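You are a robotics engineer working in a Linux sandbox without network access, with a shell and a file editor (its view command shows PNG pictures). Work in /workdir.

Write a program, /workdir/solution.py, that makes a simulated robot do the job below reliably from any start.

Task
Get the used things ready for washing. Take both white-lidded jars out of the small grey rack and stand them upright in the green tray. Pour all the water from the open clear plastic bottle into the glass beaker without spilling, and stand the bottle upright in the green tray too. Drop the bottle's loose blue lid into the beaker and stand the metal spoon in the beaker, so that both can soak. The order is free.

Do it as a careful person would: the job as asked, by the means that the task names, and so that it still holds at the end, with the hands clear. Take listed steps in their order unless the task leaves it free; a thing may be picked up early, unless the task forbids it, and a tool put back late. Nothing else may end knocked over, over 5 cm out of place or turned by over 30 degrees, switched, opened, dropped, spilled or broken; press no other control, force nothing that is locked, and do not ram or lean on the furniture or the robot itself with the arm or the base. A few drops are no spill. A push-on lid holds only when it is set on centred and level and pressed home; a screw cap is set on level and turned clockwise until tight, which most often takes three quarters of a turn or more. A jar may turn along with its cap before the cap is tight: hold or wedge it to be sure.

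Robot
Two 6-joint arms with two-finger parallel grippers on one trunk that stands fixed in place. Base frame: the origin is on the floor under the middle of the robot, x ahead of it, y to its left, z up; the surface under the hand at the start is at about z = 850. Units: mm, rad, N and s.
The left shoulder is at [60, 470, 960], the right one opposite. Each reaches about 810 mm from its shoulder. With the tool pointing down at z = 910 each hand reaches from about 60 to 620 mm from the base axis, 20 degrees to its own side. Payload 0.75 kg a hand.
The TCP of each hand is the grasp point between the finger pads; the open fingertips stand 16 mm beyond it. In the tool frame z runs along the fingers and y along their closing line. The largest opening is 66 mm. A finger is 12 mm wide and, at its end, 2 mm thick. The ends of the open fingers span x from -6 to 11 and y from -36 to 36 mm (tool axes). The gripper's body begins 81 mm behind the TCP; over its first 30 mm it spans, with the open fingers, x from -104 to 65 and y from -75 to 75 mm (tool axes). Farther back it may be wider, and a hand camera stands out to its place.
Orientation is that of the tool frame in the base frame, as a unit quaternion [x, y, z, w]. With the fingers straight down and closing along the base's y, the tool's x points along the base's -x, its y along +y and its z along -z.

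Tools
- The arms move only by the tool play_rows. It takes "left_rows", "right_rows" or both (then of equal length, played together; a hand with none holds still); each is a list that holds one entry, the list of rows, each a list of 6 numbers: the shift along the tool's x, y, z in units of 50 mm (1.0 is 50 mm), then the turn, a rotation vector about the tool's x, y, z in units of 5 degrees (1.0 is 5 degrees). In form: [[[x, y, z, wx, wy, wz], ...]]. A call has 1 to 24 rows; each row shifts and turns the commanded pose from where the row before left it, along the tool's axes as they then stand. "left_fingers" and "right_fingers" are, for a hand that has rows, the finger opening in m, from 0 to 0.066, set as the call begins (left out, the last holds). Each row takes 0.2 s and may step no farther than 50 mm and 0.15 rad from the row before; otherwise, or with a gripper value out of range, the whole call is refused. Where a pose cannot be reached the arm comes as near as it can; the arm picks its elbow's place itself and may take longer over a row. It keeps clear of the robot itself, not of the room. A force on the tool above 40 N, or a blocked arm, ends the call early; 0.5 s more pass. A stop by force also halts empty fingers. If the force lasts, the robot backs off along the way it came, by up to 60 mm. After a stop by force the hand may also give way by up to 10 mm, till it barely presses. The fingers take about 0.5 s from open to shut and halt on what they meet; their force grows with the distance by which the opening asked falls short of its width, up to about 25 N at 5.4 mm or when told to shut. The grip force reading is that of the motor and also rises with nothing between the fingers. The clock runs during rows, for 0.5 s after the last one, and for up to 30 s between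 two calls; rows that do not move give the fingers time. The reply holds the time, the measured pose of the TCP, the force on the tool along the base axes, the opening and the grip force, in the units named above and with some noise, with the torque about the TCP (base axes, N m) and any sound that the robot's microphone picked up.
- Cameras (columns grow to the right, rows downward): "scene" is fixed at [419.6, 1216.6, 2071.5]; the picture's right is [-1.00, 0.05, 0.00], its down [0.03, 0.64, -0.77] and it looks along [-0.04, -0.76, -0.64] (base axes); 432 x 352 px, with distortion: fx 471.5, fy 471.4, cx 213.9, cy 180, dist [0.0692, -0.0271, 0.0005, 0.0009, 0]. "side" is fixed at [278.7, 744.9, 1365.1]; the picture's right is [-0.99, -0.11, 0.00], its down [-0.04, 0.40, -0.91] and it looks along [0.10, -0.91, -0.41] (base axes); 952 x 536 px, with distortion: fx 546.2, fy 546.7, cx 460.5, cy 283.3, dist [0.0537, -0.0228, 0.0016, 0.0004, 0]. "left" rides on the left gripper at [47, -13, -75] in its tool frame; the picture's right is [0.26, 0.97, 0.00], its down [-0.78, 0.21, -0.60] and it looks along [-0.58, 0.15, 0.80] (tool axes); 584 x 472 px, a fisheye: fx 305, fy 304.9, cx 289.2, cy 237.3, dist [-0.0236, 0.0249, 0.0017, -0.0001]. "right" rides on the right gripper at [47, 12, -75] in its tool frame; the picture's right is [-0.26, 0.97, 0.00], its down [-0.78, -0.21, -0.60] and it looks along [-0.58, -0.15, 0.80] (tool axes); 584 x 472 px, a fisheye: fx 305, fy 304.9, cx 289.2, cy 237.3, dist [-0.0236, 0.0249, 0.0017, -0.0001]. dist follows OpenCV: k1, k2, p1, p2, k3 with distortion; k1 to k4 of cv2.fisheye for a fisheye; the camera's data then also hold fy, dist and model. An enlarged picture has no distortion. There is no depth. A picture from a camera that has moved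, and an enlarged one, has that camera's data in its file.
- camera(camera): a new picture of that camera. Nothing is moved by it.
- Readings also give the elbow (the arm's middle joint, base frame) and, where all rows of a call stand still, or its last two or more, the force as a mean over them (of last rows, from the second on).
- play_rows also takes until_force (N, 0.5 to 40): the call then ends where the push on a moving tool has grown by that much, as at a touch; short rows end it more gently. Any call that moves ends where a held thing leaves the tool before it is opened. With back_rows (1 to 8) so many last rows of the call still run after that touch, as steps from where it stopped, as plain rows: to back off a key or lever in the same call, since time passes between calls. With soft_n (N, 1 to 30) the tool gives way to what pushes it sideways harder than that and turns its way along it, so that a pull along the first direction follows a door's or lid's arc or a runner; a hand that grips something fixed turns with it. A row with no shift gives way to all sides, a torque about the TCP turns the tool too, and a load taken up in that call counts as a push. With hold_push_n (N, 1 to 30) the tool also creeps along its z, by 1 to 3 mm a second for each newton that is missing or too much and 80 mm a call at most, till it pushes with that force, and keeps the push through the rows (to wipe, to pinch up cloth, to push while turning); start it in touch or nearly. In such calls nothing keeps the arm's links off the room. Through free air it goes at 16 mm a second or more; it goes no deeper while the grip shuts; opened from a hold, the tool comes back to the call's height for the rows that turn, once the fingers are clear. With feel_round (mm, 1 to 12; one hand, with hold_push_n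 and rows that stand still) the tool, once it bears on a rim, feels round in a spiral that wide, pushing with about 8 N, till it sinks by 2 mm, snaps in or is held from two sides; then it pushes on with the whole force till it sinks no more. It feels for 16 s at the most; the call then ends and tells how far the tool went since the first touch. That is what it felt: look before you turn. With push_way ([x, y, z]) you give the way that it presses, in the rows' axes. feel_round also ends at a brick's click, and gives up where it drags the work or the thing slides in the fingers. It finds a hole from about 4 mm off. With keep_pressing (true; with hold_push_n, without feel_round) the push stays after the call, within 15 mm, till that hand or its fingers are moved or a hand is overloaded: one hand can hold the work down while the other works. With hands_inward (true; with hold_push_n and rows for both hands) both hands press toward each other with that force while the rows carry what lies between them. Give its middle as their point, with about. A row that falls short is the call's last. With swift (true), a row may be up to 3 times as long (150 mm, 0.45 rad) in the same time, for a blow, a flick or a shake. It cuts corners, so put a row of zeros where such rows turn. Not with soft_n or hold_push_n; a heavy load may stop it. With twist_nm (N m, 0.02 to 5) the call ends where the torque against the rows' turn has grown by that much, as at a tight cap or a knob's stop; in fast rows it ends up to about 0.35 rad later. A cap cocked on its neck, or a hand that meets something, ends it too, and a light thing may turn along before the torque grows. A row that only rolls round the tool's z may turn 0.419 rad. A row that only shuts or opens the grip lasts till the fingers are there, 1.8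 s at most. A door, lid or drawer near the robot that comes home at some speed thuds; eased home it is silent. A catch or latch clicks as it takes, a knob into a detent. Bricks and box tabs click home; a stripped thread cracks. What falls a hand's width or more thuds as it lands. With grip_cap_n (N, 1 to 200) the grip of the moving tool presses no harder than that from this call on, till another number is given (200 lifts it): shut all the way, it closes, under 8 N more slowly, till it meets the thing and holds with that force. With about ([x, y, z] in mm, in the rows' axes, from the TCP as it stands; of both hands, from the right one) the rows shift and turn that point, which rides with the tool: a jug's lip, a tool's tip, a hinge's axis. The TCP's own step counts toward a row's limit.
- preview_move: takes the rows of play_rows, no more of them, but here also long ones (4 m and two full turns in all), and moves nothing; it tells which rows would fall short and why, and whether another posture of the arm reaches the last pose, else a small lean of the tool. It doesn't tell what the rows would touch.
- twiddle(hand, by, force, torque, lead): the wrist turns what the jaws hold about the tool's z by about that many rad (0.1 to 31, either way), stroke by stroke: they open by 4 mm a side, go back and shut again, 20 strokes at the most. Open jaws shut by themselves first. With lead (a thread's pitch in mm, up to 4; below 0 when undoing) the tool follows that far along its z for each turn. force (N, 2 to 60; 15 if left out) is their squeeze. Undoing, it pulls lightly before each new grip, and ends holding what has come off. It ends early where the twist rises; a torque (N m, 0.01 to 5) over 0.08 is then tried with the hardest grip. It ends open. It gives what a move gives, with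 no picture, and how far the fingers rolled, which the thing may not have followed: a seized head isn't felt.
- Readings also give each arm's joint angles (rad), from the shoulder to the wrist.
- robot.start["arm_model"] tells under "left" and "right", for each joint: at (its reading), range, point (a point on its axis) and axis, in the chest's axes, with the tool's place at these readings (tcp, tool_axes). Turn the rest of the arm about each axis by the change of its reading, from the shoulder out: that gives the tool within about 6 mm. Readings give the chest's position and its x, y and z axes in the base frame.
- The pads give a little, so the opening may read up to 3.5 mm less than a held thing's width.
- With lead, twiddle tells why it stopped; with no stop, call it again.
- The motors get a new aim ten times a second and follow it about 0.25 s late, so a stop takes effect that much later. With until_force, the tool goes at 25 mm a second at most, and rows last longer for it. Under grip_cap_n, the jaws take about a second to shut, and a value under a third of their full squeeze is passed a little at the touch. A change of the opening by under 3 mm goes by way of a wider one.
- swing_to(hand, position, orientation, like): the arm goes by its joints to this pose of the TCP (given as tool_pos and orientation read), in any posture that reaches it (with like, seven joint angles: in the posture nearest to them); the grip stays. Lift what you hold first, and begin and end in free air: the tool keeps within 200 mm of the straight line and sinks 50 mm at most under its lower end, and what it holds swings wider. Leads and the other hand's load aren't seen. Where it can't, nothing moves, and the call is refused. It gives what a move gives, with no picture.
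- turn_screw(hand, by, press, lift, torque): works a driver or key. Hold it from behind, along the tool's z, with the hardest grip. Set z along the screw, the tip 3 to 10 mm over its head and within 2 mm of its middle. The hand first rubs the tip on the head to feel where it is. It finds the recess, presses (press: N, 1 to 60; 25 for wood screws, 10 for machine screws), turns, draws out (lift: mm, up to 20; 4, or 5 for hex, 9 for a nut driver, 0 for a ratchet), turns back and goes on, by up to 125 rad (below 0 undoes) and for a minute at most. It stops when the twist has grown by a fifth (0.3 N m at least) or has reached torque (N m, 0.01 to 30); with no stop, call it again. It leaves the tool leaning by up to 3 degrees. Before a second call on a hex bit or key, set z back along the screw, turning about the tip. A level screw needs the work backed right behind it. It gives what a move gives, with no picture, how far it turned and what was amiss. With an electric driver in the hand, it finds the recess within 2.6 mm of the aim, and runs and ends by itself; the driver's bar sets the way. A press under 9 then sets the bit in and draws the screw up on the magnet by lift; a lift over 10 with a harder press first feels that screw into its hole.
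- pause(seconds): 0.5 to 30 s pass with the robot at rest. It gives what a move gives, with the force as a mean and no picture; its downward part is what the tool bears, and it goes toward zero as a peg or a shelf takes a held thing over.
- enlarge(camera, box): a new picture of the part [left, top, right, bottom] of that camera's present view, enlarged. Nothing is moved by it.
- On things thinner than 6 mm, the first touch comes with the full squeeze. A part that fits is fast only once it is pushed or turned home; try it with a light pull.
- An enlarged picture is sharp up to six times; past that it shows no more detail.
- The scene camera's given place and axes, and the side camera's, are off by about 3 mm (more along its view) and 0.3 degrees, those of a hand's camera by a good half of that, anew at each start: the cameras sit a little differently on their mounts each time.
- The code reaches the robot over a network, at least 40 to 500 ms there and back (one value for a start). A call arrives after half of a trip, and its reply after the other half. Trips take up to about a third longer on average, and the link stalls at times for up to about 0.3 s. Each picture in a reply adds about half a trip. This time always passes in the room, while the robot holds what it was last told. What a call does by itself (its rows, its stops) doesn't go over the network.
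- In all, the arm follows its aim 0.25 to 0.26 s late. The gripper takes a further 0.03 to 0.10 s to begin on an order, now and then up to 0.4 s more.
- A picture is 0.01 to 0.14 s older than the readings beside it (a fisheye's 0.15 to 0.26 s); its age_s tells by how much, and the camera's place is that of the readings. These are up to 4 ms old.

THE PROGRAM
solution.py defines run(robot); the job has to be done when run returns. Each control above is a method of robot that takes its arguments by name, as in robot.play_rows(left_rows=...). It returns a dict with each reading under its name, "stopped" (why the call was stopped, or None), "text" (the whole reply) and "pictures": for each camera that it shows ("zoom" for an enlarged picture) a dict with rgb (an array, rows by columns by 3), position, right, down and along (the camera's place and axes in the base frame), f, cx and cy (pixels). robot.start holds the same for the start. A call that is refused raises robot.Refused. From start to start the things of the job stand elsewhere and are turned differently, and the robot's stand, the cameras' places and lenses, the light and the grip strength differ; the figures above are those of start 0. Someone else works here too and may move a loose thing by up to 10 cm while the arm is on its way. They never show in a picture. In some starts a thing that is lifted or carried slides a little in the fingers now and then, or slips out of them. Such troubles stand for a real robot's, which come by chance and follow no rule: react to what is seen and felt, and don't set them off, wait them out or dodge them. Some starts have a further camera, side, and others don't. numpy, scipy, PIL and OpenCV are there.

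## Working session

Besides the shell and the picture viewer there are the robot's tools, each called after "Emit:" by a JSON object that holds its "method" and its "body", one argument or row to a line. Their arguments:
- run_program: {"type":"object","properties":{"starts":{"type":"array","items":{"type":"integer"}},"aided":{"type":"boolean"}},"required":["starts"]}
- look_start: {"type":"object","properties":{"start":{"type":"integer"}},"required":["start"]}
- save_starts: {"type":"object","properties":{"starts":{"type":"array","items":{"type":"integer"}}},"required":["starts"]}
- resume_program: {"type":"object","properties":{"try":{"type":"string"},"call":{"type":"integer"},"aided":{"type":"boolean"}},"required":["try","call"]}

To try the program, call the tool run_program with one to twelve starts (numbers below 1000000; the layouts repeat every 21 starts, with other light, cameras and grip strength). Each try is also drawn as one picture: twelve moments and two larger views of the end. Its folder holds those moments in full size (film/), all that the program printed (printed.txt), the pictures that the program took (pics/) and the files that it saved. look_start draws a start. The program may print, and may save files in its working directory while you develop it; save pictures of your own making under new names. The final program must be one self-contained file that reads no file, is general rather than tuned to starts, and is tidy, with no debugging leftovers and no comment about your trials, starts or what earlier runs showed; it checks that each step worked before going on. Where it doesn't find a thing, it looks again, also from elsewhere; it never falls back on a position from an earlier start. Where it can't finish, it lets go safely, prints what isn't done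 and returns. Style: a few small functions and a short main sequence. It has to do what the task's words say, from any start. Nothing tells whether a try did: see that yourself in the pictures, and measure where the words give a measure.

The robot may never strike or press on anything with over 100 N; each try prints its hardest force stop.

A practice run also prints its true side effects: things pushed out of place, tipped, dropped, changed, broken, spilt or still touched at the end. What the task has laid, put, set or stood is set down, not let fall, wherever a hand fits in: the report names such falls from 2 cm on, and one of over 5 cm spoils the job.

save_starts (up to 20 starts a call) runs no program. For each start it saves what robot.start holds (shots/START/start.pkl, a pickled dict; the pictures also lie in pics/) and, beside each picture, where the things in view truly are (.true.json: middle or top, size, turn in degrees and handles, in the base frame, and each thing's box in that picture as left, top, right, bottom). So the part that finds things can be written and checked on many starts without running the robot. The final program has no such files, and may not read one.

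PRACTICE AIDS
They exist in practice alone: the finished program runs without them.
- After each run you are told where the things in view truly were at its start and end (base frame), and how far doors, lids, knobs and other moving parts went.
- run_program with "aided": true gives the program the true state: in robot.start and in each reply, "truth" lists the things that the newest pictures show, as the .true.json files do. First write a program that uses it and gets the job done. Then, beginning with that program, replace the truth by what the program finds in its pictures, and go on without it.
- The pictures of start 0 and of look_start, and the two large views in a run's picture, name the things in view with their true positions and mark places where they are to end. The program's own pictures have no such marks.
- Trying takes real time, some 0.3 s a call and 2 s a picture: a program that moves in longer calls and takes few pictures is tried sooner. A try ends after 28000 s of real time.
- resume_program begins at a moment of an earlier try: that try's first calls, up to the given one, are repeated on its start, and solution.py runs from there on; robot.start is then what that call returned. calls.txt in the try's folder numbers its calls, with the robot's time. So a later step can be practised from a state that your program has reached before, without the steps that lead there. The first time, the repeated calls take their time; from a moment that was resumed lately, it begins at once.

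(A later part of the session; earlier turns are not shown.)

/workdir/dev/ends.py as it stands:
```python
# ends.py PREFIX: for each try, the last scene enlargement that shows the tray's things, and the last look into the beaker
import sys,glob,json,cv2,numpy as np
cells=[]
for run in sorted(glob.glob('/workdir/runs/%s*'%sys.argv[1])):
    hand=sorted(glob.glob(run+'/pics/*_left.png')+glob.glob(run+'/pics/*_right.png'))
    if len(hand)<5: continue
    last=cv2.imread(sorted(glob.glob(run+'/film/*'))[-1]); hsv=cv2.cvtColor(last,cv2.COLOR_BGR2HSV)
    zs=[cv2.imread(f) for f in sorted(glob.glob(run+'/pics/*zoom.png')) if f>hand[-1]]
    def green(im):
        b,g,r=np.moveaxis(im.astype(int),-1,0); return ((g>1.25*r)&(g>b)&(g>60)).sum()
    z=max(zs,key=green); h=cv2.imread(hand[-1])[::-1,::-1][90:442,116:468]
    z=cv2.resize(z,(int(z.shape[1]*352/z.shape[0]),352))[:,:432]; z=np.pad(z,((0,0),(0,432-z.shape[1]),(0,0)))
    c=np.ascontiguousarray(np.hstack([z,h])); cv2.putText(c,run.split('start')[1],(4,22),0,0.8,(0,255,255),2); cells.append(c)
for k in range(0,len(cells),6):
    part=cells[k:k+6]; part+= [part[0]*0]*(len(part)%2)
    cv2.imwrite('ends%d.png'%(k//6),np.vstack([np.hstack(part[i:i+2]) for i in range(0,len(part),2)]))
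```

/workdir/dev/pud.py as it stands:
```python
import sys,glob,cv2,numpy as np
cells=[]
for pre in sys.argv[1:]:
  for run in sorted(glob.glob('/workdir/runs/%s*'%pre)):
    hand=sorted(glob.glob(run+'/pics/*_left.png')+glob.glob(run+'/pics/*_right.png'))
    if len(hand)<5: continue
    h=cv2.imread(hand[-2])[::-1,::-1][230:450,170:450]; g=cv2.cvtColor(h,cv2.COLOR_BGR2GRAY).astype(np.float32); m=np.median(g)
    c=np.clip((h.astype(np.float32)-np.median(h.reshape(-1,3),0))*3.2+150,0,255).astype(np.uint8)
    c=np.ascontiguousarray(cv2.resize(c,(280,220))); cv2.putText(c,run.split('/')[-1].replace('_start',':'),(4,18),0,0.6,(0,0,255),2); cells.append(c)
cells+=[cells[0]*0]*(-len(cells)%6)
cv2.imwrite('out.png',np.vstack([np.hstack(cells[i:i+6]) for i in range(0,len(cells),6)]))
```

```bash
cd /workdir/dev; python3 ends.py 041; python3 pud.py 041; for d in ../runs/041_*; do echo "== $d"; cat $d/printed.txt; done; cat ../runs/041_start123/calls.txt | tail -90
```

```text
== ../runs/041_start121
== ../runs/041_start122
== ../runs/041_start123
Trouble: there is no way to take the spoon
== ../runs/041_start124
== ../runs/041_start125
== ../runs/041_start126
== ../runs/041_start127
== ../runs/041_start128
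== ../runs/041_start129
== ../runs/041_start130
== ../runs/041_start133
== ../runs/041_start138
117 295.8 s play_rows
118 297.5 s play_rows
119 299.6 s play_rows
120 304.5 s play_rows
121 305.8 s pause
122 306.1 s camera
123 306.8 s enlarge
124 307.1 s enlarge
125 307.5 s enlarge
126 307.8 s enlarge
127 311.2 s play_rows
128 312.2 s play_rows
129 313.8 s play_rows
130 316.5 s play_rows
131 318.5 s play_rows
132 319.8 s pause
133 320.1 s camera
134 324.3 s play_rows
135 325.6 s pause
136 325.9 s camera
137 331.3 s play_rows
138 332.6 s pause
139 332.8 s camera
140 336.4 s play_rows
141 338.9 s play_rows
142 339.9 s play_rows
143 341.1 s play_rows
144 343.2 s play_rows
145 347.1 s play_rows
146 348.4 s pause
147 348.7 s camera
148 351.1 s enlarge
149 353.7 s play_rows
150 355.3 s play_rows
151 357.6 s play_rows
152 360.4 s play_rows
153 361.5 s play_rows
154 363.7 s play_rows
155 364.9 s pause
156 365.2 s camera
157 368.2 s play_rows
158 369.1 s play_rows
159 374.8 s play_rows
160 379.5 s play_rows
161 380.4 s swing_to
162 380.7 s enlarge
163 381.0 s enlarge
164 381.4 s enlarge
165 381.7 s enlarge
166 382.1 s enlarge
167 382.5 s enlarge
168 399.2 s play_rows
169 404.6 s play_rows
170 405.9 s pause
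171 406.1 s camera
172 413.0 s play_rows
173 414.8 s play_rows
174 416.2 s pause
175 416.4 s camera
176 418.5 s play_rows
177 421.1 s play_rows
178 422.0 s play_rows
179 423.2 s pause
180 423.5 s camera
181 424.9 s play_rows
182 427.0 s play_rows
183 432.7 s play_rows
184 438.3 s play_rows
185 439.8 s play_rows
186 441.1 s pause
187 441.3 s camera
188 442.2 s enlarge
189 446.0 s play_rows
190 447.6 s play_rows
191 448.7 s play_rows
192 451.1 s play_rows
193 452.8 s play_rows
194 455.7 s play_rows
195 456.9 s pause
196 457.1 s camera
197 459.9 s play_rows
198 461.2 s pause
199 461.4 s camera
200 467.8 s play_rows
201 472.7 s play_rows
202 473.7 s swing_to
203 474.0 s enlarge
204 474.3 s enlarge
205 474.8 s enlarge
206 475.3 s enlarge
```

View /workdir/dev/ends0.png

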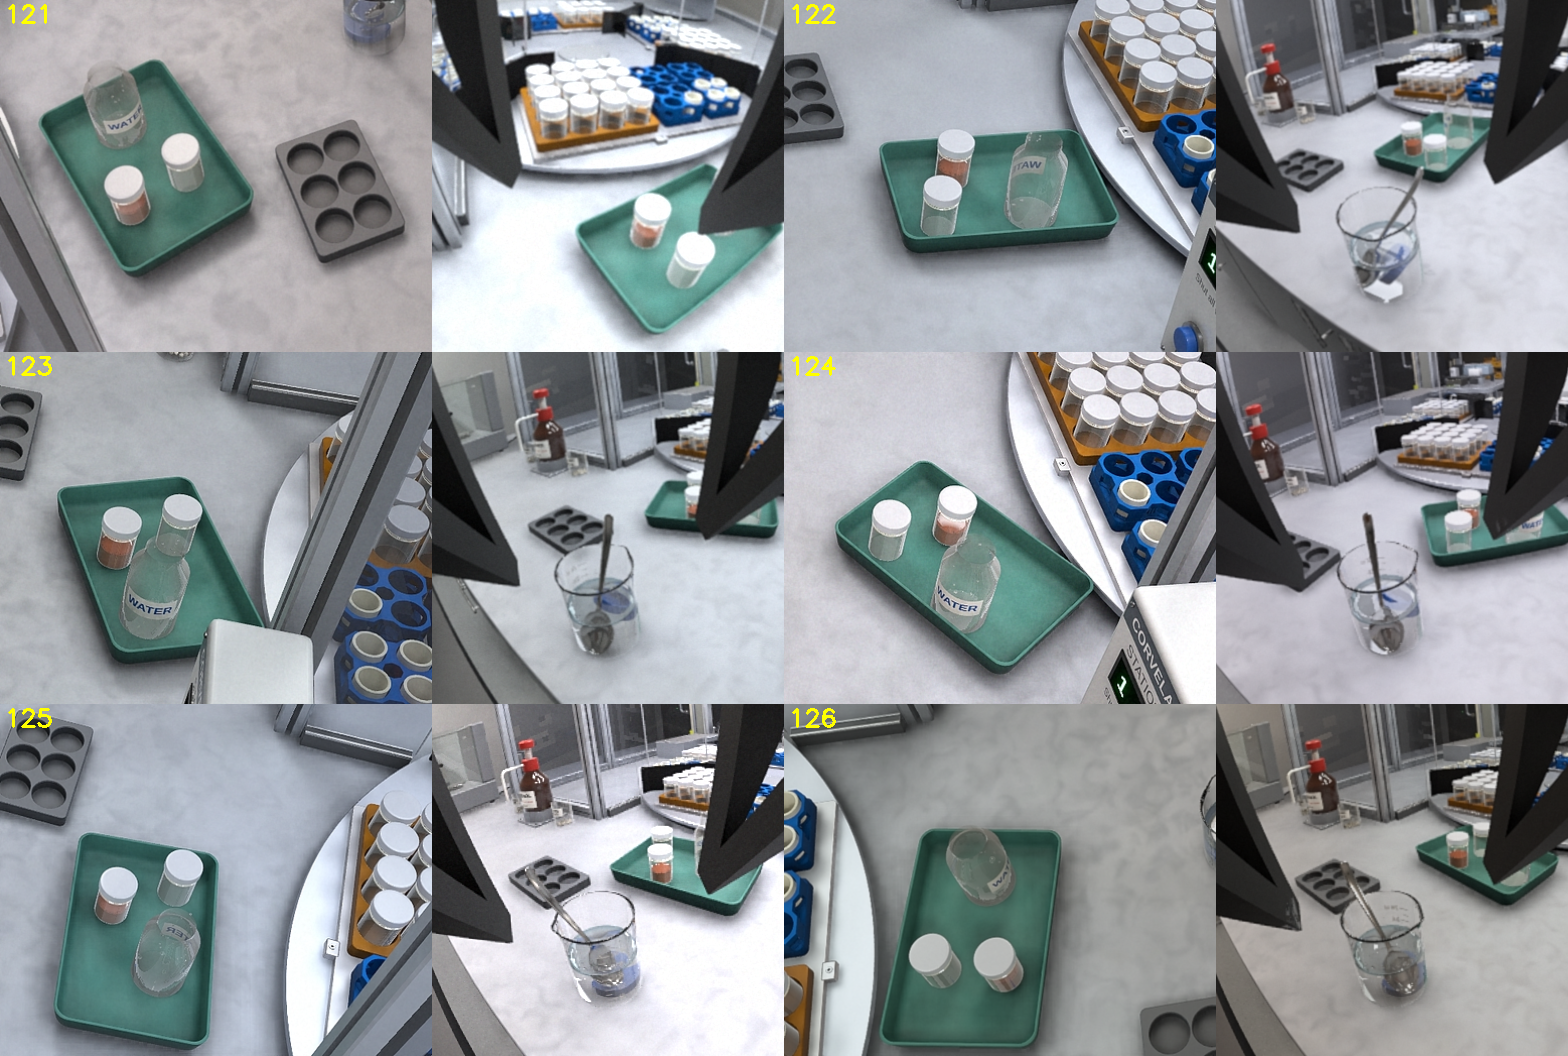

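View /workdir/dev/ends1.png

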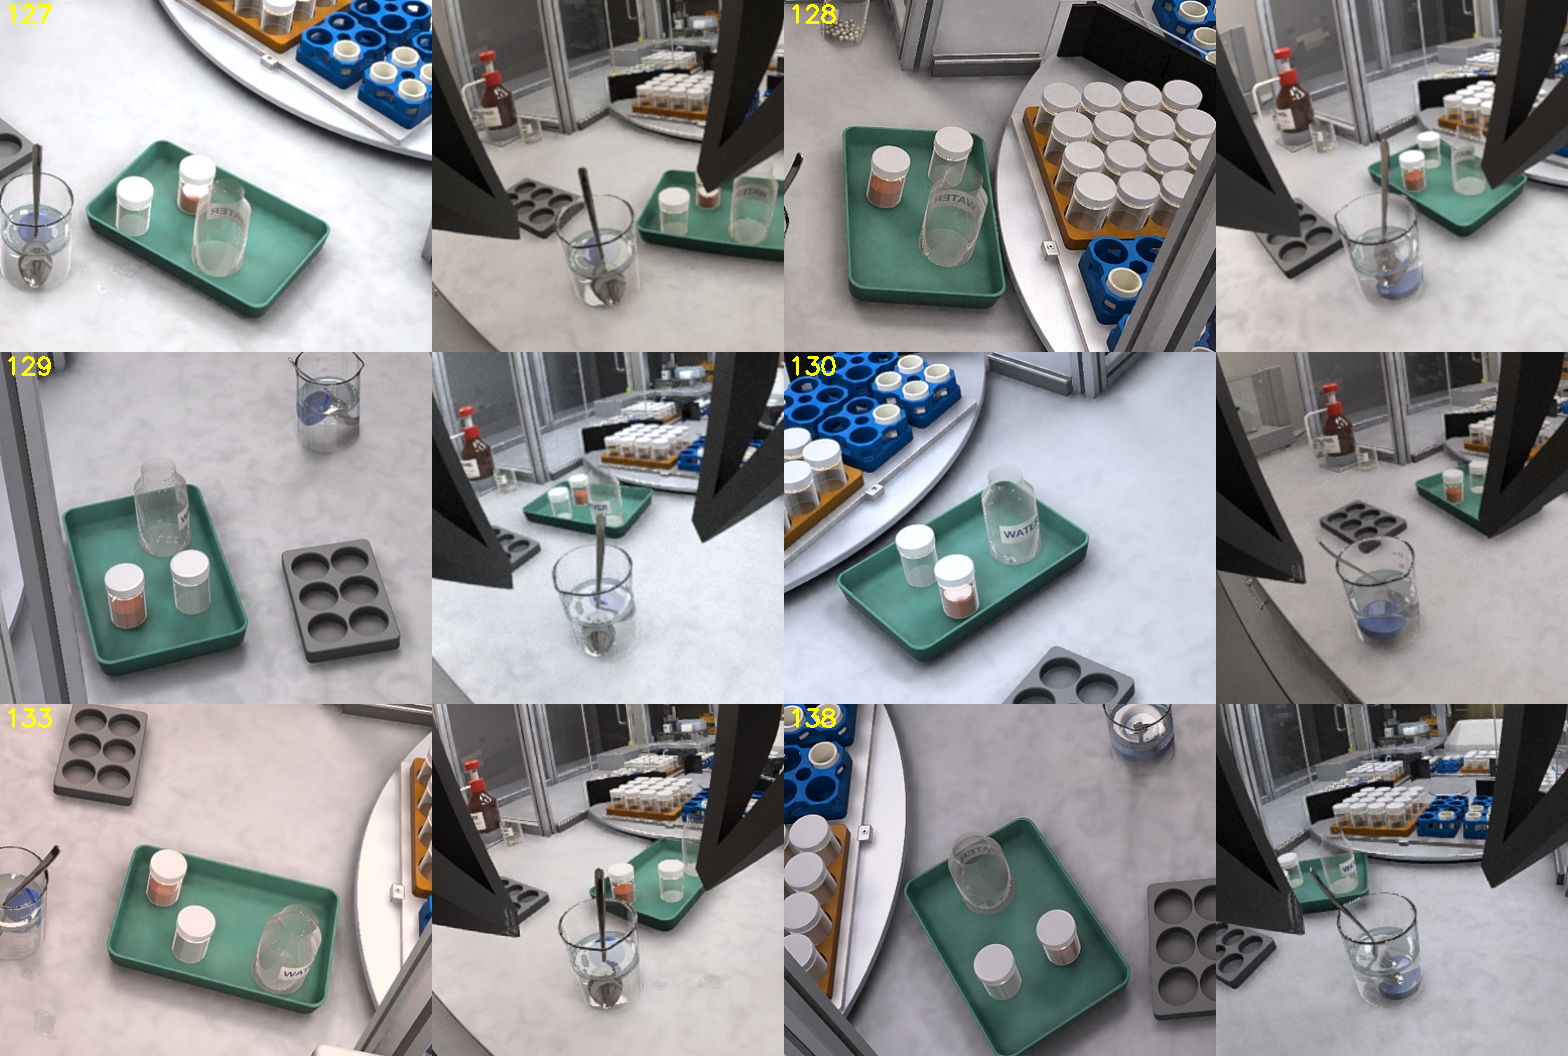

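View /workdir/dev/out.png

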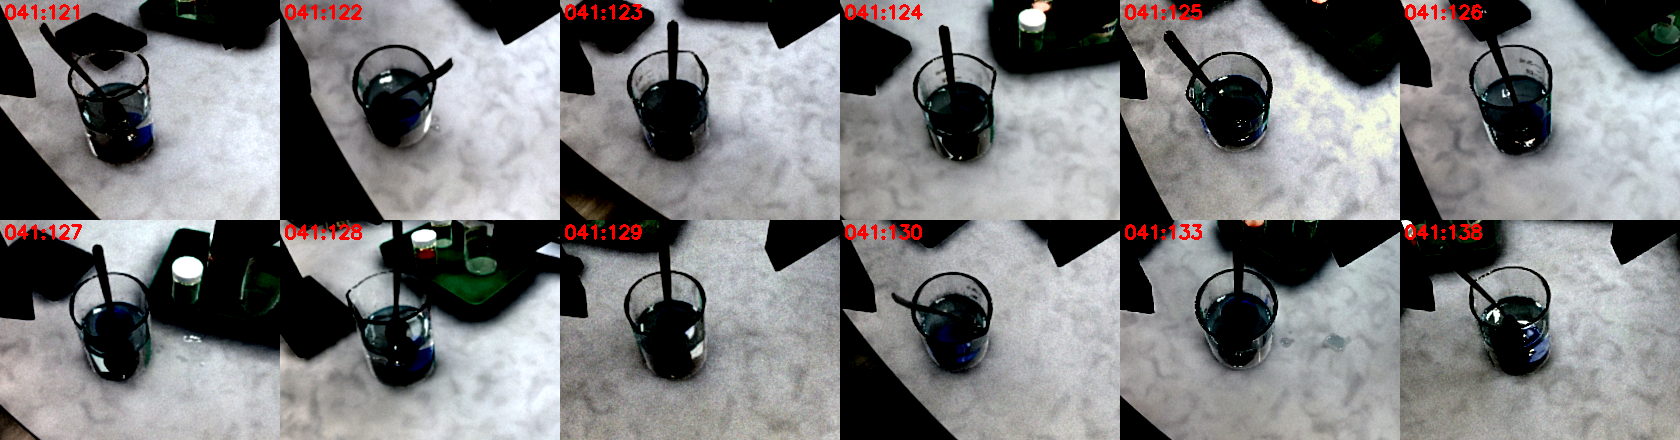

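```bash
cd /workdir; sed -n 1,460p solution.py
```

```text
"""Get the used things ready for washing.

The things are found by matching their outlines in the pictures. Each arm is calibrated against
them with its hand camera, and every grasp, pour and set-down is chosen from many candidates by
reach and clearance. Units: mm and rad, in the base frame; poses are 4 x 4 matrices.
"""
from contextlib import suppress
from copy import copy
from functools import lru_cache, partial
from itertools import product

import cv2
import numpy as np
from scipy.optimize import least_squares
from scipy.spatial.transform import Rotation

X, Y, Z = np.eye(3)
DEG = np.pi / 180
BENCH = 850.0
WORK_AREA = np.array([[235.0, -520.0], [690.0, 380.0]])


class Failed(Exception):
    """A step did not work."""


# ---------------------------------------------------------------------------------- geometry

def shift(offset):
    offset = np.asarray(offset, float)
    pose = np.broadcast_to(np.eye(4), offset.shape[:-1] + (4, 4)).copy()
    pose[..., :3, 3] = offset
    return pose


def turn(axis, angle=1.0):
    vector = np.asarray(angle, float)[..., None] * axis
    pose = shift(np.zeros_like(vector))
    matrices = Rotation.from_rotvec(np.nan_to_num(vector).reshape(-1, 3)).as_matrix()
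    pose[..., :3, :3] = matrices.reshape(vector.shape + (3,))
    return pose


def inverse(pose):
    return np.linalg.inv(pose)


def origin(pose):
    return pose[..., :3, 3]


def rotation_vector(pose):
    return Rotation.from_matrix(pose[..., :3, :3]).as_rotvec()


def placed(pose, points):
    """The points (n x 3) of a body that has this pose."""
    return points @ np.swapaxes(pose[..., :3, :3], -1, -2) + origin(pose)[..., None, :]


def length(vectors):
    return np.linalg.norm(vectors, axis=-1)


def bearing(vectors):
    return np.arctan2(vectors[..., 1], vectors[..., 0])


def wrap(angle):
    return (angle + np.pi) % (2 * np.pi) - np.pi


def grid(*ranges):
    """All combinations of the values, one in a row."""
    return np.stack(np.meshgrid(*ranges, indexing="ij"), -1).reshape(-1, len(ranges)).astype(float)


def attitude(heading, pitch, roll=0.0):
    """The hand points along the heading and down by the pitch; at roll 0 its camera is below."""
    return turn(Z, heading) @ turn(Y, np.pi / 2 + pitch) @ turn(Z, roll)


# ---------------------------------------------------------------------------------- pictures

def camera_frame(camera):
    frame = shift(camera["position"])
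    frame[:3, :3] = np.array([camera["right"], camera["down"], camera["along"]]).T
    return frame


def to_pixels(camera, points):
    """Where points, given in the camera's own frame, lie in its picture."""
    flat, depth = points[..., :2], points[..., 2]
    radius = np.hypot(flat[..., 0], flat[..., 1]) + 1e-6
    fisheye = camera.get("model") == "fisheye"
    spread = np.arctan2(radius, depth) if fisheye else radius / np.maximum(depth, 1e-3)
    if "dist" in camera:
        k = camera["dist"]
        spread = spread * np.polyval([*(k[3::-1] if fisheye else k[1::-1]), 1], spread * spread)
    return flat * (camera["f"] * spread / radius)[..., None] + [camera["cx"], camera["cy"]]


def sample(image, pixels):
    """The image's values at the pixels (m x n x 2), zero outside."""
    return cv2.remap(image, np.clip(pixels, -9, 9999).astype(np.float32), None, cv2.INTER_LINEAR)


def layers(rgb):
    """Colour, thin edges (cosine and sine of twice their direction) and a layer of ones."""
    smooth = np.log(cv2.GaussianBlur(rgb.astype(np.float32), (0, 0), 1.0) + 40)
    slope = cv2.Sobel(smooth, -1, 1, 0) + 1j * cv2.Sobel(smooth, -1, 0, 1)
    doubled = (slope ** 2).sum(2)
    energy = np.abs(doubled) + 1e-9
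    across = np.sqrt(doubled / energy)
    across, here = np.dstack([across.real, across.imag]), np.dstack(np.indices(energy.shape)[::-1])
    crest = (energy >= sample(energy, here + across)) & (energy > sample(energy, here - across))
    grain = np.percentile(energy[(smooth.mean(2) >= np.median(smooth.mean(2))) & (rgb.min(2) < 250)], 40)
    edges = crest * doubled / (energy + max(12 * grain, 0.004))
    return np.dstack([rgb, edges.real, edges.imag, np.ones(energy.shape)]).astype(np.float32)


class View:
    """A picture, the pose of its camera, and the edges in it."""

    def __init__(self, camera, stack):
        self.camera, self.frame = camera, camera_frame(camera)
        self.colour, self.edges, self.clear = (np.ascontiguousarray(part) for part in np.dsplit(stack, [3, 5]))

    def pixels(self, points):
        return to_pixels(self.camera, placed(inverse(self.frame), points))

    def away(self, pose):
        return length(origin(pose - self.frame))

    def aside(self, poses, pose):
        """How far the poses are from the line of sight to the pose."""
        return length(np.cross(origin(poses - pose), origin(pose - self.frame))) / self.away(pose)

    def hide(self, points):
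        """Leave out the part of the picture that a body with these corners covers."""
        cv2.fillConvexPoly(self.clear, cv2.convexHull(self.pixels(points).clip(-2000, 2000).astype(np.int32)), 0)

    def facing(self, kind, poses):
        """The poses, but round things turn their x to the camera."""
        if kind.headings:
            return poses
        return poses @ turn(Z, bearing((origin(self.frame - poses)[..., None, :] @ poses[..., :3, :3])[..., 0, :]))

    def shown(self, kind, poses):
        """Which share of a thing is in the clear part of the picture, at each pose."""
        return sample(self.clear, self.pixels(placed(poses, kind.hull)).reshape(-1, len(kind.hull), 2)).mean(1)

    def align(self, things, step, count):
        """Turn the camera so that the things fit best, all together."""
        spins = turn(grid(*[np.arange(-count, count + 1) * step] * 3))
        back = self.frame @ inverse(self.frame @ spins)
        scores = sum(self.match(thing.kind, back @ self.facing(thing.kind, thing.pose),
                                0.7 * step * self.away(thing.pose)) for thing in things)
        self.frame = self.frame @ spins[np.argmax(scores)]

    def match(self, kind, poses, blur):
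        """How well the outline of such a thing fits the edges at each pose, from 0 to 1."""
        sigma = max(blur * self.camera["f"] / self.away(poses).mean(), 0.9)
        edges = cv2.GaussianBlur(self.edges, (0, 0), sigma) * (2.5 * sigma)
        poses = inverse(self.frame) @ poses
        pixels, ahead = (to_pixels(self.camera, placed(poses, points)) for points in kind.outline)
        along, clear = (ahead - pixels) @ [1, 1j], sample(self.clear, pixels)
        agreement = -(sample(edges, pixels) @ [1, 1j] * along.conj() / (along + 1e-9)).real
        scores = (np.clip(agreement, -0.5, 1) * clear).mean(1) / np.maximum(clear.mean(1), 0.75)
        if kind.tint:
            pixels = to_pixels(self.camera, placed(poses, kind.skin))
            clear = sample(self.clear, pixels)
            tinted = (kind.tint(*np.moveaxis(sample(self.colour, pixels), -1, 0)) * clear).sum(1)
            scores *= np.clip(tinted / (0.6 * clear.sum(1) + 0.5), 0, 1)
        return scores


def scene_view(robot, points, detail):
    """The part of the scene camera's view that holds the points, put together from enlargements."""
    camera = robot.start["pictures"]["scene"]
    size = np.array(camera["rgb"].shape[1::-1])
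    zoom = np.clip(length(points.mean(0) - camera["position"]) / camera["f"] / detail, 1, 6)
    pixels = to_pixels(camera, placed(inverse(camera_frame(camera)), points))
    tile = np.round(size / zoom)
    low = np.clip(pixels.min(0) - 4, 0, size - tile)
    high = np.clip(pixels.max(0) + 4 - tile, low, size - tile)
    counts = np.ceil((high - low) / (0.92 * tile)).astype(int) + 1
    corners = grid(*[np.linspace(*span) for span in zip(low, high, counts)]).round()
    parts = [robot.enlarge(camera="scene", box=[int(v) for v in (*corner, *(corner + tile))])["pictures"]["zoom"]
             for corner in corners]
    scales = np.array([parts[0]["f"] / part["f"] for part in parts])
    centres = np.array([[part["cx"], part["cy"]] for part in parts]) * scales[:, None]
    places = centres.max(0) - centres
    width, height = (places.max(0) + size).astype(int)
    stack = np.zeros((height, width, 6), np.float32)
    for part, scale, (left, top) in zip(parts, scales, places):
        moved = cv2.warpAffine(layers(part["rgb"]), np.array([[scale, 0, left], [0, scale, top]]), (width, height))
        stack = np.where(moved[..., 5:] > 0.99, moved, stack)
    return View(dict(parts[0], cx=centres[:, 0].max(), cy=centres[:, 1].max()), stack)


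# ------------------------------------------------------------------------------------ things

def strokes(*lines):
    """Points every few millimetres on the lines, and points just ahead of them."""
    lines = [np.array(line, float) for line in lines]
    points = np.vstack([(line[1:] + line[:-1]) / 2 for line in lines])
    steps = np.vstack([np.diff(line, axis=0) for line in lines])
    return points, points + 0.3 * steps / length(steps)[:, None]


def ring(radius, height, count, span=360, centre=(0, 0), squash=1.0):
    """A level arc; x points to the camera, so that a half ring is the near one."""
    angles = np.linspace(-span / 2, span / 2, count + 1) * DEG
    radius /= np.cos(span * DEG / count / 2)
    return np.c_[centre[0] + radius * np.cos(angles), centre[1] + squash * radius * np.sin(angles),
                 np.full(count + 1, height)]


def sides(start, end, count):
    """A line and its mirror image."""
    line = np.linspace(start, end, count + 1)
    return line, line * [1, -1, 1]


def border(long, wide, height, count, corner):
    """The straight parts of a rounded rectangle."""
    return (*sides((corner - long, wide, height), (long - corner, wide, height), count * 3 // 2),
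            *(np.linspace((x, corner - wide, height), (x, wide - corner, height), count + 1) for x in (-long, long)))


class Kind:
    """What a thing looks like and how much room it takes. Its origin is the middle of its foot."""

    def __init__(self, size, lines, headings=0, wall=None, skin=None, tint=None, enough=0.4):
        self.size = np.array(size, float)      # half length, half width, height
        self.outline = strokes(*lines)
        self.headings = headings               # through how many degrees it looks different
        self.wall = wall                       # how thick its wall is, if things go into it
        self.skin, self.tint = skin, tint      # points on it, and a test of their colour
        self.enough = enough                   # the match at which it counts as seen
        self.middle = self.outline[0].mean(0) * Z
        angles = np.arange(8) * np.pi / 4
        rim = np.c_[np.cos(angles), np.sin(angles), np.zeros(8)]
        self.hull = np.vstack([rim, rim + Z / 2, rim + Z]) * self.size


def plain(r, g, b):
    """Points of the usual brightness count for open bench, the others against it."""
    return np.where(np.abs(g / (np.median(g, -1, keepdims=True) + 1) - 1) < 0.2, 1, -0.8)


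FLANKS = [ring(16.3, 94, 8), *sides((0, 25.3, 4), (0, 25.3, 68), 12), *sides((-3, 24, 73), (-3, 17, 84), 3)]
BOTTLE = Kind((25.5, 25.5, 94), [*FLANKS, ring(25, 1.5, 12, 170), ring(24, 38, 16)], enough=0.3)
EMPTY_BOTTLE = Kind(BOTTLE.size, [*FLANKS, ring(24.7, 1.5, 20)], enough=0.3)
GLASS = [ring(34.7, 94, 36), ring(33.5, 1, 6, 150), *sides((0, 33.7, 4), (0, 33.7, 88), 9)]
BEAKER, BEAKER_WITH_SPOON = Kind((36, 36, 95), GLASS, wall=3), Kind((50, 50, 150), GLASS)
JAR = Kind((18.3, 18.3, 52), [ring(17.7, 51.5, 24), ring(18, 43, 8, 160), *sides((0, 16.7, 18), (0, 17.2, 50), 4)],
           skin=ring(10, 52, 5), tint=lambda r, g, b: (r > 0.8 * g) & (r > 0.8 * b) & (g > 110))
LID = Kind((19, 19, 11), [ring(18.6, 10.6, 20), ring(19, 0.5, 10, 170)],
           skin=ring(11, 11, 5), tint=lambda r, g, b: (b > 1.3 * r) & (b > 1.15 * g))
STEEL = [ring(23, 8, 26, 320, (47.6, 0), 0.6), *sides((-66, 4.2, 2), (-45, 4, 3.5), 3),
         *sides((-45, 4, 3.5), (20, 1.5, 14), 8)]
SPOON = Kind((70, 15, 14), STEEL, 360, skin=ring(88, 0, 24, 360, (8, 0), 0.38), tint=plain)
SPOON_CLOSE_UP = Kind(SPOON.size, STEEL, 360, enough=0.33)
TRAY = Kind((105, 70, 25), [*border(104, 69, 24.5, 8, 14), *border(101, 66, 2, 4, 14)], 180, wall=7,
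            skin=grid((-80, -40, 0, 40, 80), (-45, 0, 45), [20]), tint=lambda r, g, b: (g > 1.2 * r) & (g > b))
RACK = Kind((66, 43, 13), [*border(66.3, 43, 12.6, 4, 6),
                           *(ring(18, 12.6, 6, 360, centre) for centre in grid((-40, 0, 40), (-19, 19)))], 180,
            skin=grid((-58, -20, 20, 58), (-38, 0, 38), [13]), tint=lambda r, g, b: r + g + b < 500, enough=0.35)
WATER = Kind((33, 33, 0), [ring(32.5, 0, 24)])
HANDLE = Kind((3, 3, 35), sides((0, 1.7, -30), (0, 3, 35), 10), enough=0.43)


class Thing:
    """A thing of the job. Its pose is None while it is not known, and while it is held."""

    def __init__(self, name, kind, pose=None, slack=0.0):
        self.name, self.kind, self.pose = name, kind, pose
        self.slack = slack                 # by how much it may be off that pose
        self.mark, self.done = None, False
        self.doubts = np.zeros((0, 3))     # places where it seemed to be, but was not found

    def doubt(self):
        self.doubts, self.pose = np.vstack([self.doubts, origin(self.pose)]), None

    def moved(self, earlier):
        """How far any part of it is from where it would be in the earlier pose."""
        return length(placed(self.pose, self.kind.hull) - placed(earlier, self.kind.hull)).max()

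    def margin(self, points):
        """How far the points lie inside its outline, seen from above."""
        corner = 6 if self.kind.headings else self.kind.size[0]
        flat = np.abs((points - origin(self.pose)) @ self.pose[:3, :2]) - self.kind.size[:2] + corner
        return corner - length(np.maximum(flat, 0)) - np.minimum(flat.max(-1), 0)

    def distance(self, points):
        """How far the points are from it; negative inside."""
        inside = self.margin(points) + self.slack
        side = np.maximum(-inside, inside - self.kind.wall) if self.kind.wall else -inside
        above = points[..., 2] - self.pose[2, 3] - self.kind.size[2]
        return np.hypot(np.maximum(side, 0), np.maximum(above, 0)) + np.minimum(np.maximum(side, above), 0)


def fit(views, kind, poses_at, spans, step, weigh=None):
    """The best pose and its match in all views, coarse to fine. poses_at makes poses of values within the spans."""
    def rate(values):
        poses = poses_at(values)
        scores = np.min([view.match(kind, view.facing(kind, poses), max(0.6 * step, 0.5)) for view in views], 0)
        return scores, scores * (weigh(poses) if weigh else 1)

    values = grid(*[np.linspace(-span, span, int(np.ceil(span / step)) * 2 + 1) for span in spans])
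    around = grid(*[(-1, 0, 1) if span else [0] for span in spans])
    for keep in (150, 30, 8, 3, 1):
        scores, merits = np.hstack([rate(batch) for batch in np.array_split(values, len(values) // 3000 + 1)])
        order = np.argsort(-merits)[:keep]
        best, step = values[order], step / 2
        values = np.unique((best[:, None] + step * around).reshape(-1, len(spans)).round(4), axis=0)
    return poses_at(best)[0], scores[order[0]]


def search(view, kind, guess, reach, depth=0.0, swivel=np.pi, weigh=None):
    """The pose within reach of the guess where such a thing fits best, and its match.

    It is looked for at the guess's height or, with a depth, that far along the line of sight too.
    """
    sight, axes = origin(guess - view.frame) + kind.middle, np.eye(3)
    if depth:
        axes = attitude(bearing(sight), -np.arcsin(sight[2] / length(sight)))[:3, :3].T * [[1], [1], [3]]
    lever = kind.size[0] / 1.6
    return fit([view], kind, lambda v: shift(v[:, :3] @ axes) @ guess @ turn(Z, v[:, 3] / lever),
               [*np.broadcast_to(reach, 2), depth / 3, min(swivel, kind.headings * DEG / 2) * lever],
               np.clip(np.max(reach) / 6, 2.0, 5.0 if kind.headings else 3.0), weigh)


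# -------------------------------------------------------------------------------------- arms

UPPER_ARM, FOREARM, TOOL = np.array([59.6, 0.0, 300.0]), 300.0, 199.8
# By how much a joint's aim has to lead it against friction, going down and going up.
FRICTION = np.array([[-0.003, -0.030, -0.011, -0.005, -0.008, -0.005],
                     [0.003, 0.009, 0.007, 0.005, 0.003, 0.007]])


def error_modes(side):
    """How an arm's errors (joint zeros, shift of its foot, place of its camera) come from unknowns of spread 1.

    Each arm has twelve, and both share two more, since the scene camera sees the whole bench a little shifted.
    """
    own = np.diag(np.r_[DEG * np.array([0.2, 0.15, 0.15, 3, 1.3, 2.5]), 2, 2, 0.8, 1.8, 1.8, 1.8])
    own[[0, 7, 6], [3, 3, 4]] = -0.93 * DEG, 2.55 * side, 4.9
    return np.hstack([own * (side > 0), own * (side < 0), 8 * np.eye(12)[:, 6:8]])


def block(*spans):
    return grid(*[np.linspace(low, high, int((high - low) / 26) + 2) for low, high in spans])


def fingers(opening):
    """Points on each of the two fingers, in the tool frame."""
    tip, root = grid((-6, 0, 7), (0, 2), [16]), grid((-26, 0, 26), (0, 28), [-55])
    finger = np.linspace(tip, root, 6).reshape(-1, 3) + opening / 2 * Y
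    return finger, finger * [1, -1, 1]


# The rest of the hand: the fingers' rail, the motors, the camera, and the bracket across from it.
HAND = np.vstack([block((-24, 24), (-75, 75), (-102, -81)), block((-40, 20), (-25, 25), (-180, -110)),
                  block((40, 64), (-22, 22), (-102, -76)), block((-112, -62), (-21, 21), (-148, -100))])


class Arm:
    """One arm. Joint angles are those that its motors read, poses are where the hand truly is."""

    def __init__(self, robot, name):
        model = robot.start["arm_model"][name]
        self.robot, self.name = robot, name
        self.shoulder = np.add(model["point"][1], robot.start["chest position"])
        self.mirror = np.sign(model["axis"][0][2])
        self.limits = np.delete(model["range"], 2, 0).T
        self.limits[1, 2] = 2.8            # bent further, the elbow brings the hand against the shoulder
        self.modes = error_modes(np.sign(self.shoulder[1]))
        self.errors = np.zeros(len(self.modes))
        self.extra_friction = np.zeros((2, 6))
        self.sightings = []
        self.held = self.grip = None       # what the hand holds, and the hand's pose in that thing's frame
        self.read(robot.start)
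        self.aim = self.joints
        self.camera = robot.start["pictures"][name]
        self.mount = inverse(self.links(self.joints)[1]) @ camera_frame(self.camera)

    def read(self, reply):
        self.joints = np.delete(reply[f"{self.name}_joint angles"], 2)
        self.width, self.squeeze = reply[f"{self.name}_width"], reply[f"{self.name}_finger_force"]

    def links(self, q):
        """Poses of the elbow and of the tool for an arm without errors."""
        m = self.mirror
        elbow = (shift(self.shoulder) @ turn(Z, m * q[..., 0]) @ turn(Y, q[..., 1])
                 @ shift(UPPER_ARM) @ turn(Y, q[..., 2]))
        wrist = turn(Z, m * q[..., 3]) @ turn(Y, q[..., 4]) @ turn(Z, m * q[..., 5])
        return elbow, elbow @ shift(FOREARM * Z) @ wrist @ shift(TOOL * Z)

    def pose(self, q=None, errors=None):
        q = self.joints if q is None else q
        errors = self.errors if errors is None else errors
        return shift(errors[6:9]) @ self.links(q + errors[:6])[1]

    def camera_pose(self, q, errors):
        return self.pose(q, errors) @ shift(errors[9:]) @ self.mount

    def calibrated(self):
        """Whether its camera has seen enough of the things, from two postures at least."""
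        return len(self.sightings) >= 5 and len({tuple(sighting[0]) for sighting in self.sightings}) >= 2

    def cargo(self):
        return placed(inverse(self.grip), self.held.kind.hull)

    def body(self, q, opening):
        """Points on the hand and along the forearm, and how thick the arm is round them."""
        hand = np.vstack([*fingers(opening), HAND])
        forearm = placed(self.links(q)[0], np.outer([300, 250, 200, 150], Z))
        return np.concatenate([placed(self.pose(q), hand), forearm], -2), np.r_[np.zeros(len(hand)), [45] * 4]

    def strain(self, q):
        """What each series of joint angles costs; infinite if the arm cannot go through it."""
        room = np.minimum(q - self.limits[0], self.limits[1] - q).min(-1)
        elbow, wrist = q[..., 2], np.abs(q[..., 4])
        cost = (30 * np.maximum(0.35 - room, 0) ** 2 + 35 * np.maximum(1.2 - elbow, 0) ** 3
                + 10 * np.maximum(0.6 - wrist, 0) ** 2 + 0.2 * q[..., 3] ** 2 + 0.05 * q[..., 5] ** 2)
        smooth = (np.abs(np.diff(q, axis=-2)) < 0.6).all((-1, -2))
        return np.where(((room > 0.08) & (elbow > 0.55) & (wrist > 0.2)).all(-1) & smooth, cost.max(-1), np.inf)

    def has_water(self):
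        return self.held is not None and self.held.kind is BOTTLE

    def lean(self, poses):
        """By how much a bottle of water in this hand leans, at each pose of the hand."""
        if not self.has_water():
            return np.zeros(poses.shape[:-2])
        return np.arccos(np.minimum((poses @ inverse(self.grip))[..., 2, 2], 1))

    def view(self):
        """The hand camera's last view, seen from the tool frame, without what the fingers hide."""
        camera = self.camera
        view = View(camera, layers(camera["rgb"]))
        rows, columns = np.indices(view.clear.shape[:2])
        view.clear[np.hypot(columns - camera["cx"], rows - camera["cy"]) > 1.04 * camera["f"]] = 0
        view.frame = self.mount
        for finger in fingers(self.width - 3):
            view.hide(np.vstack([finger + X, finger[-6:] * [1, 1.2, 1.45]]))
        if self.held:
            view.hide(self.cargo())
        return view

    def picture(self):
        self.read(self.robot.pause(seconds=0.5))
        self.camera = self.robot.camera(camera=self.name)["pictures"][self.name]
        view = self.view()
        view.frame = self.camera_pose(self.joints, self.errors)
        return view
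```

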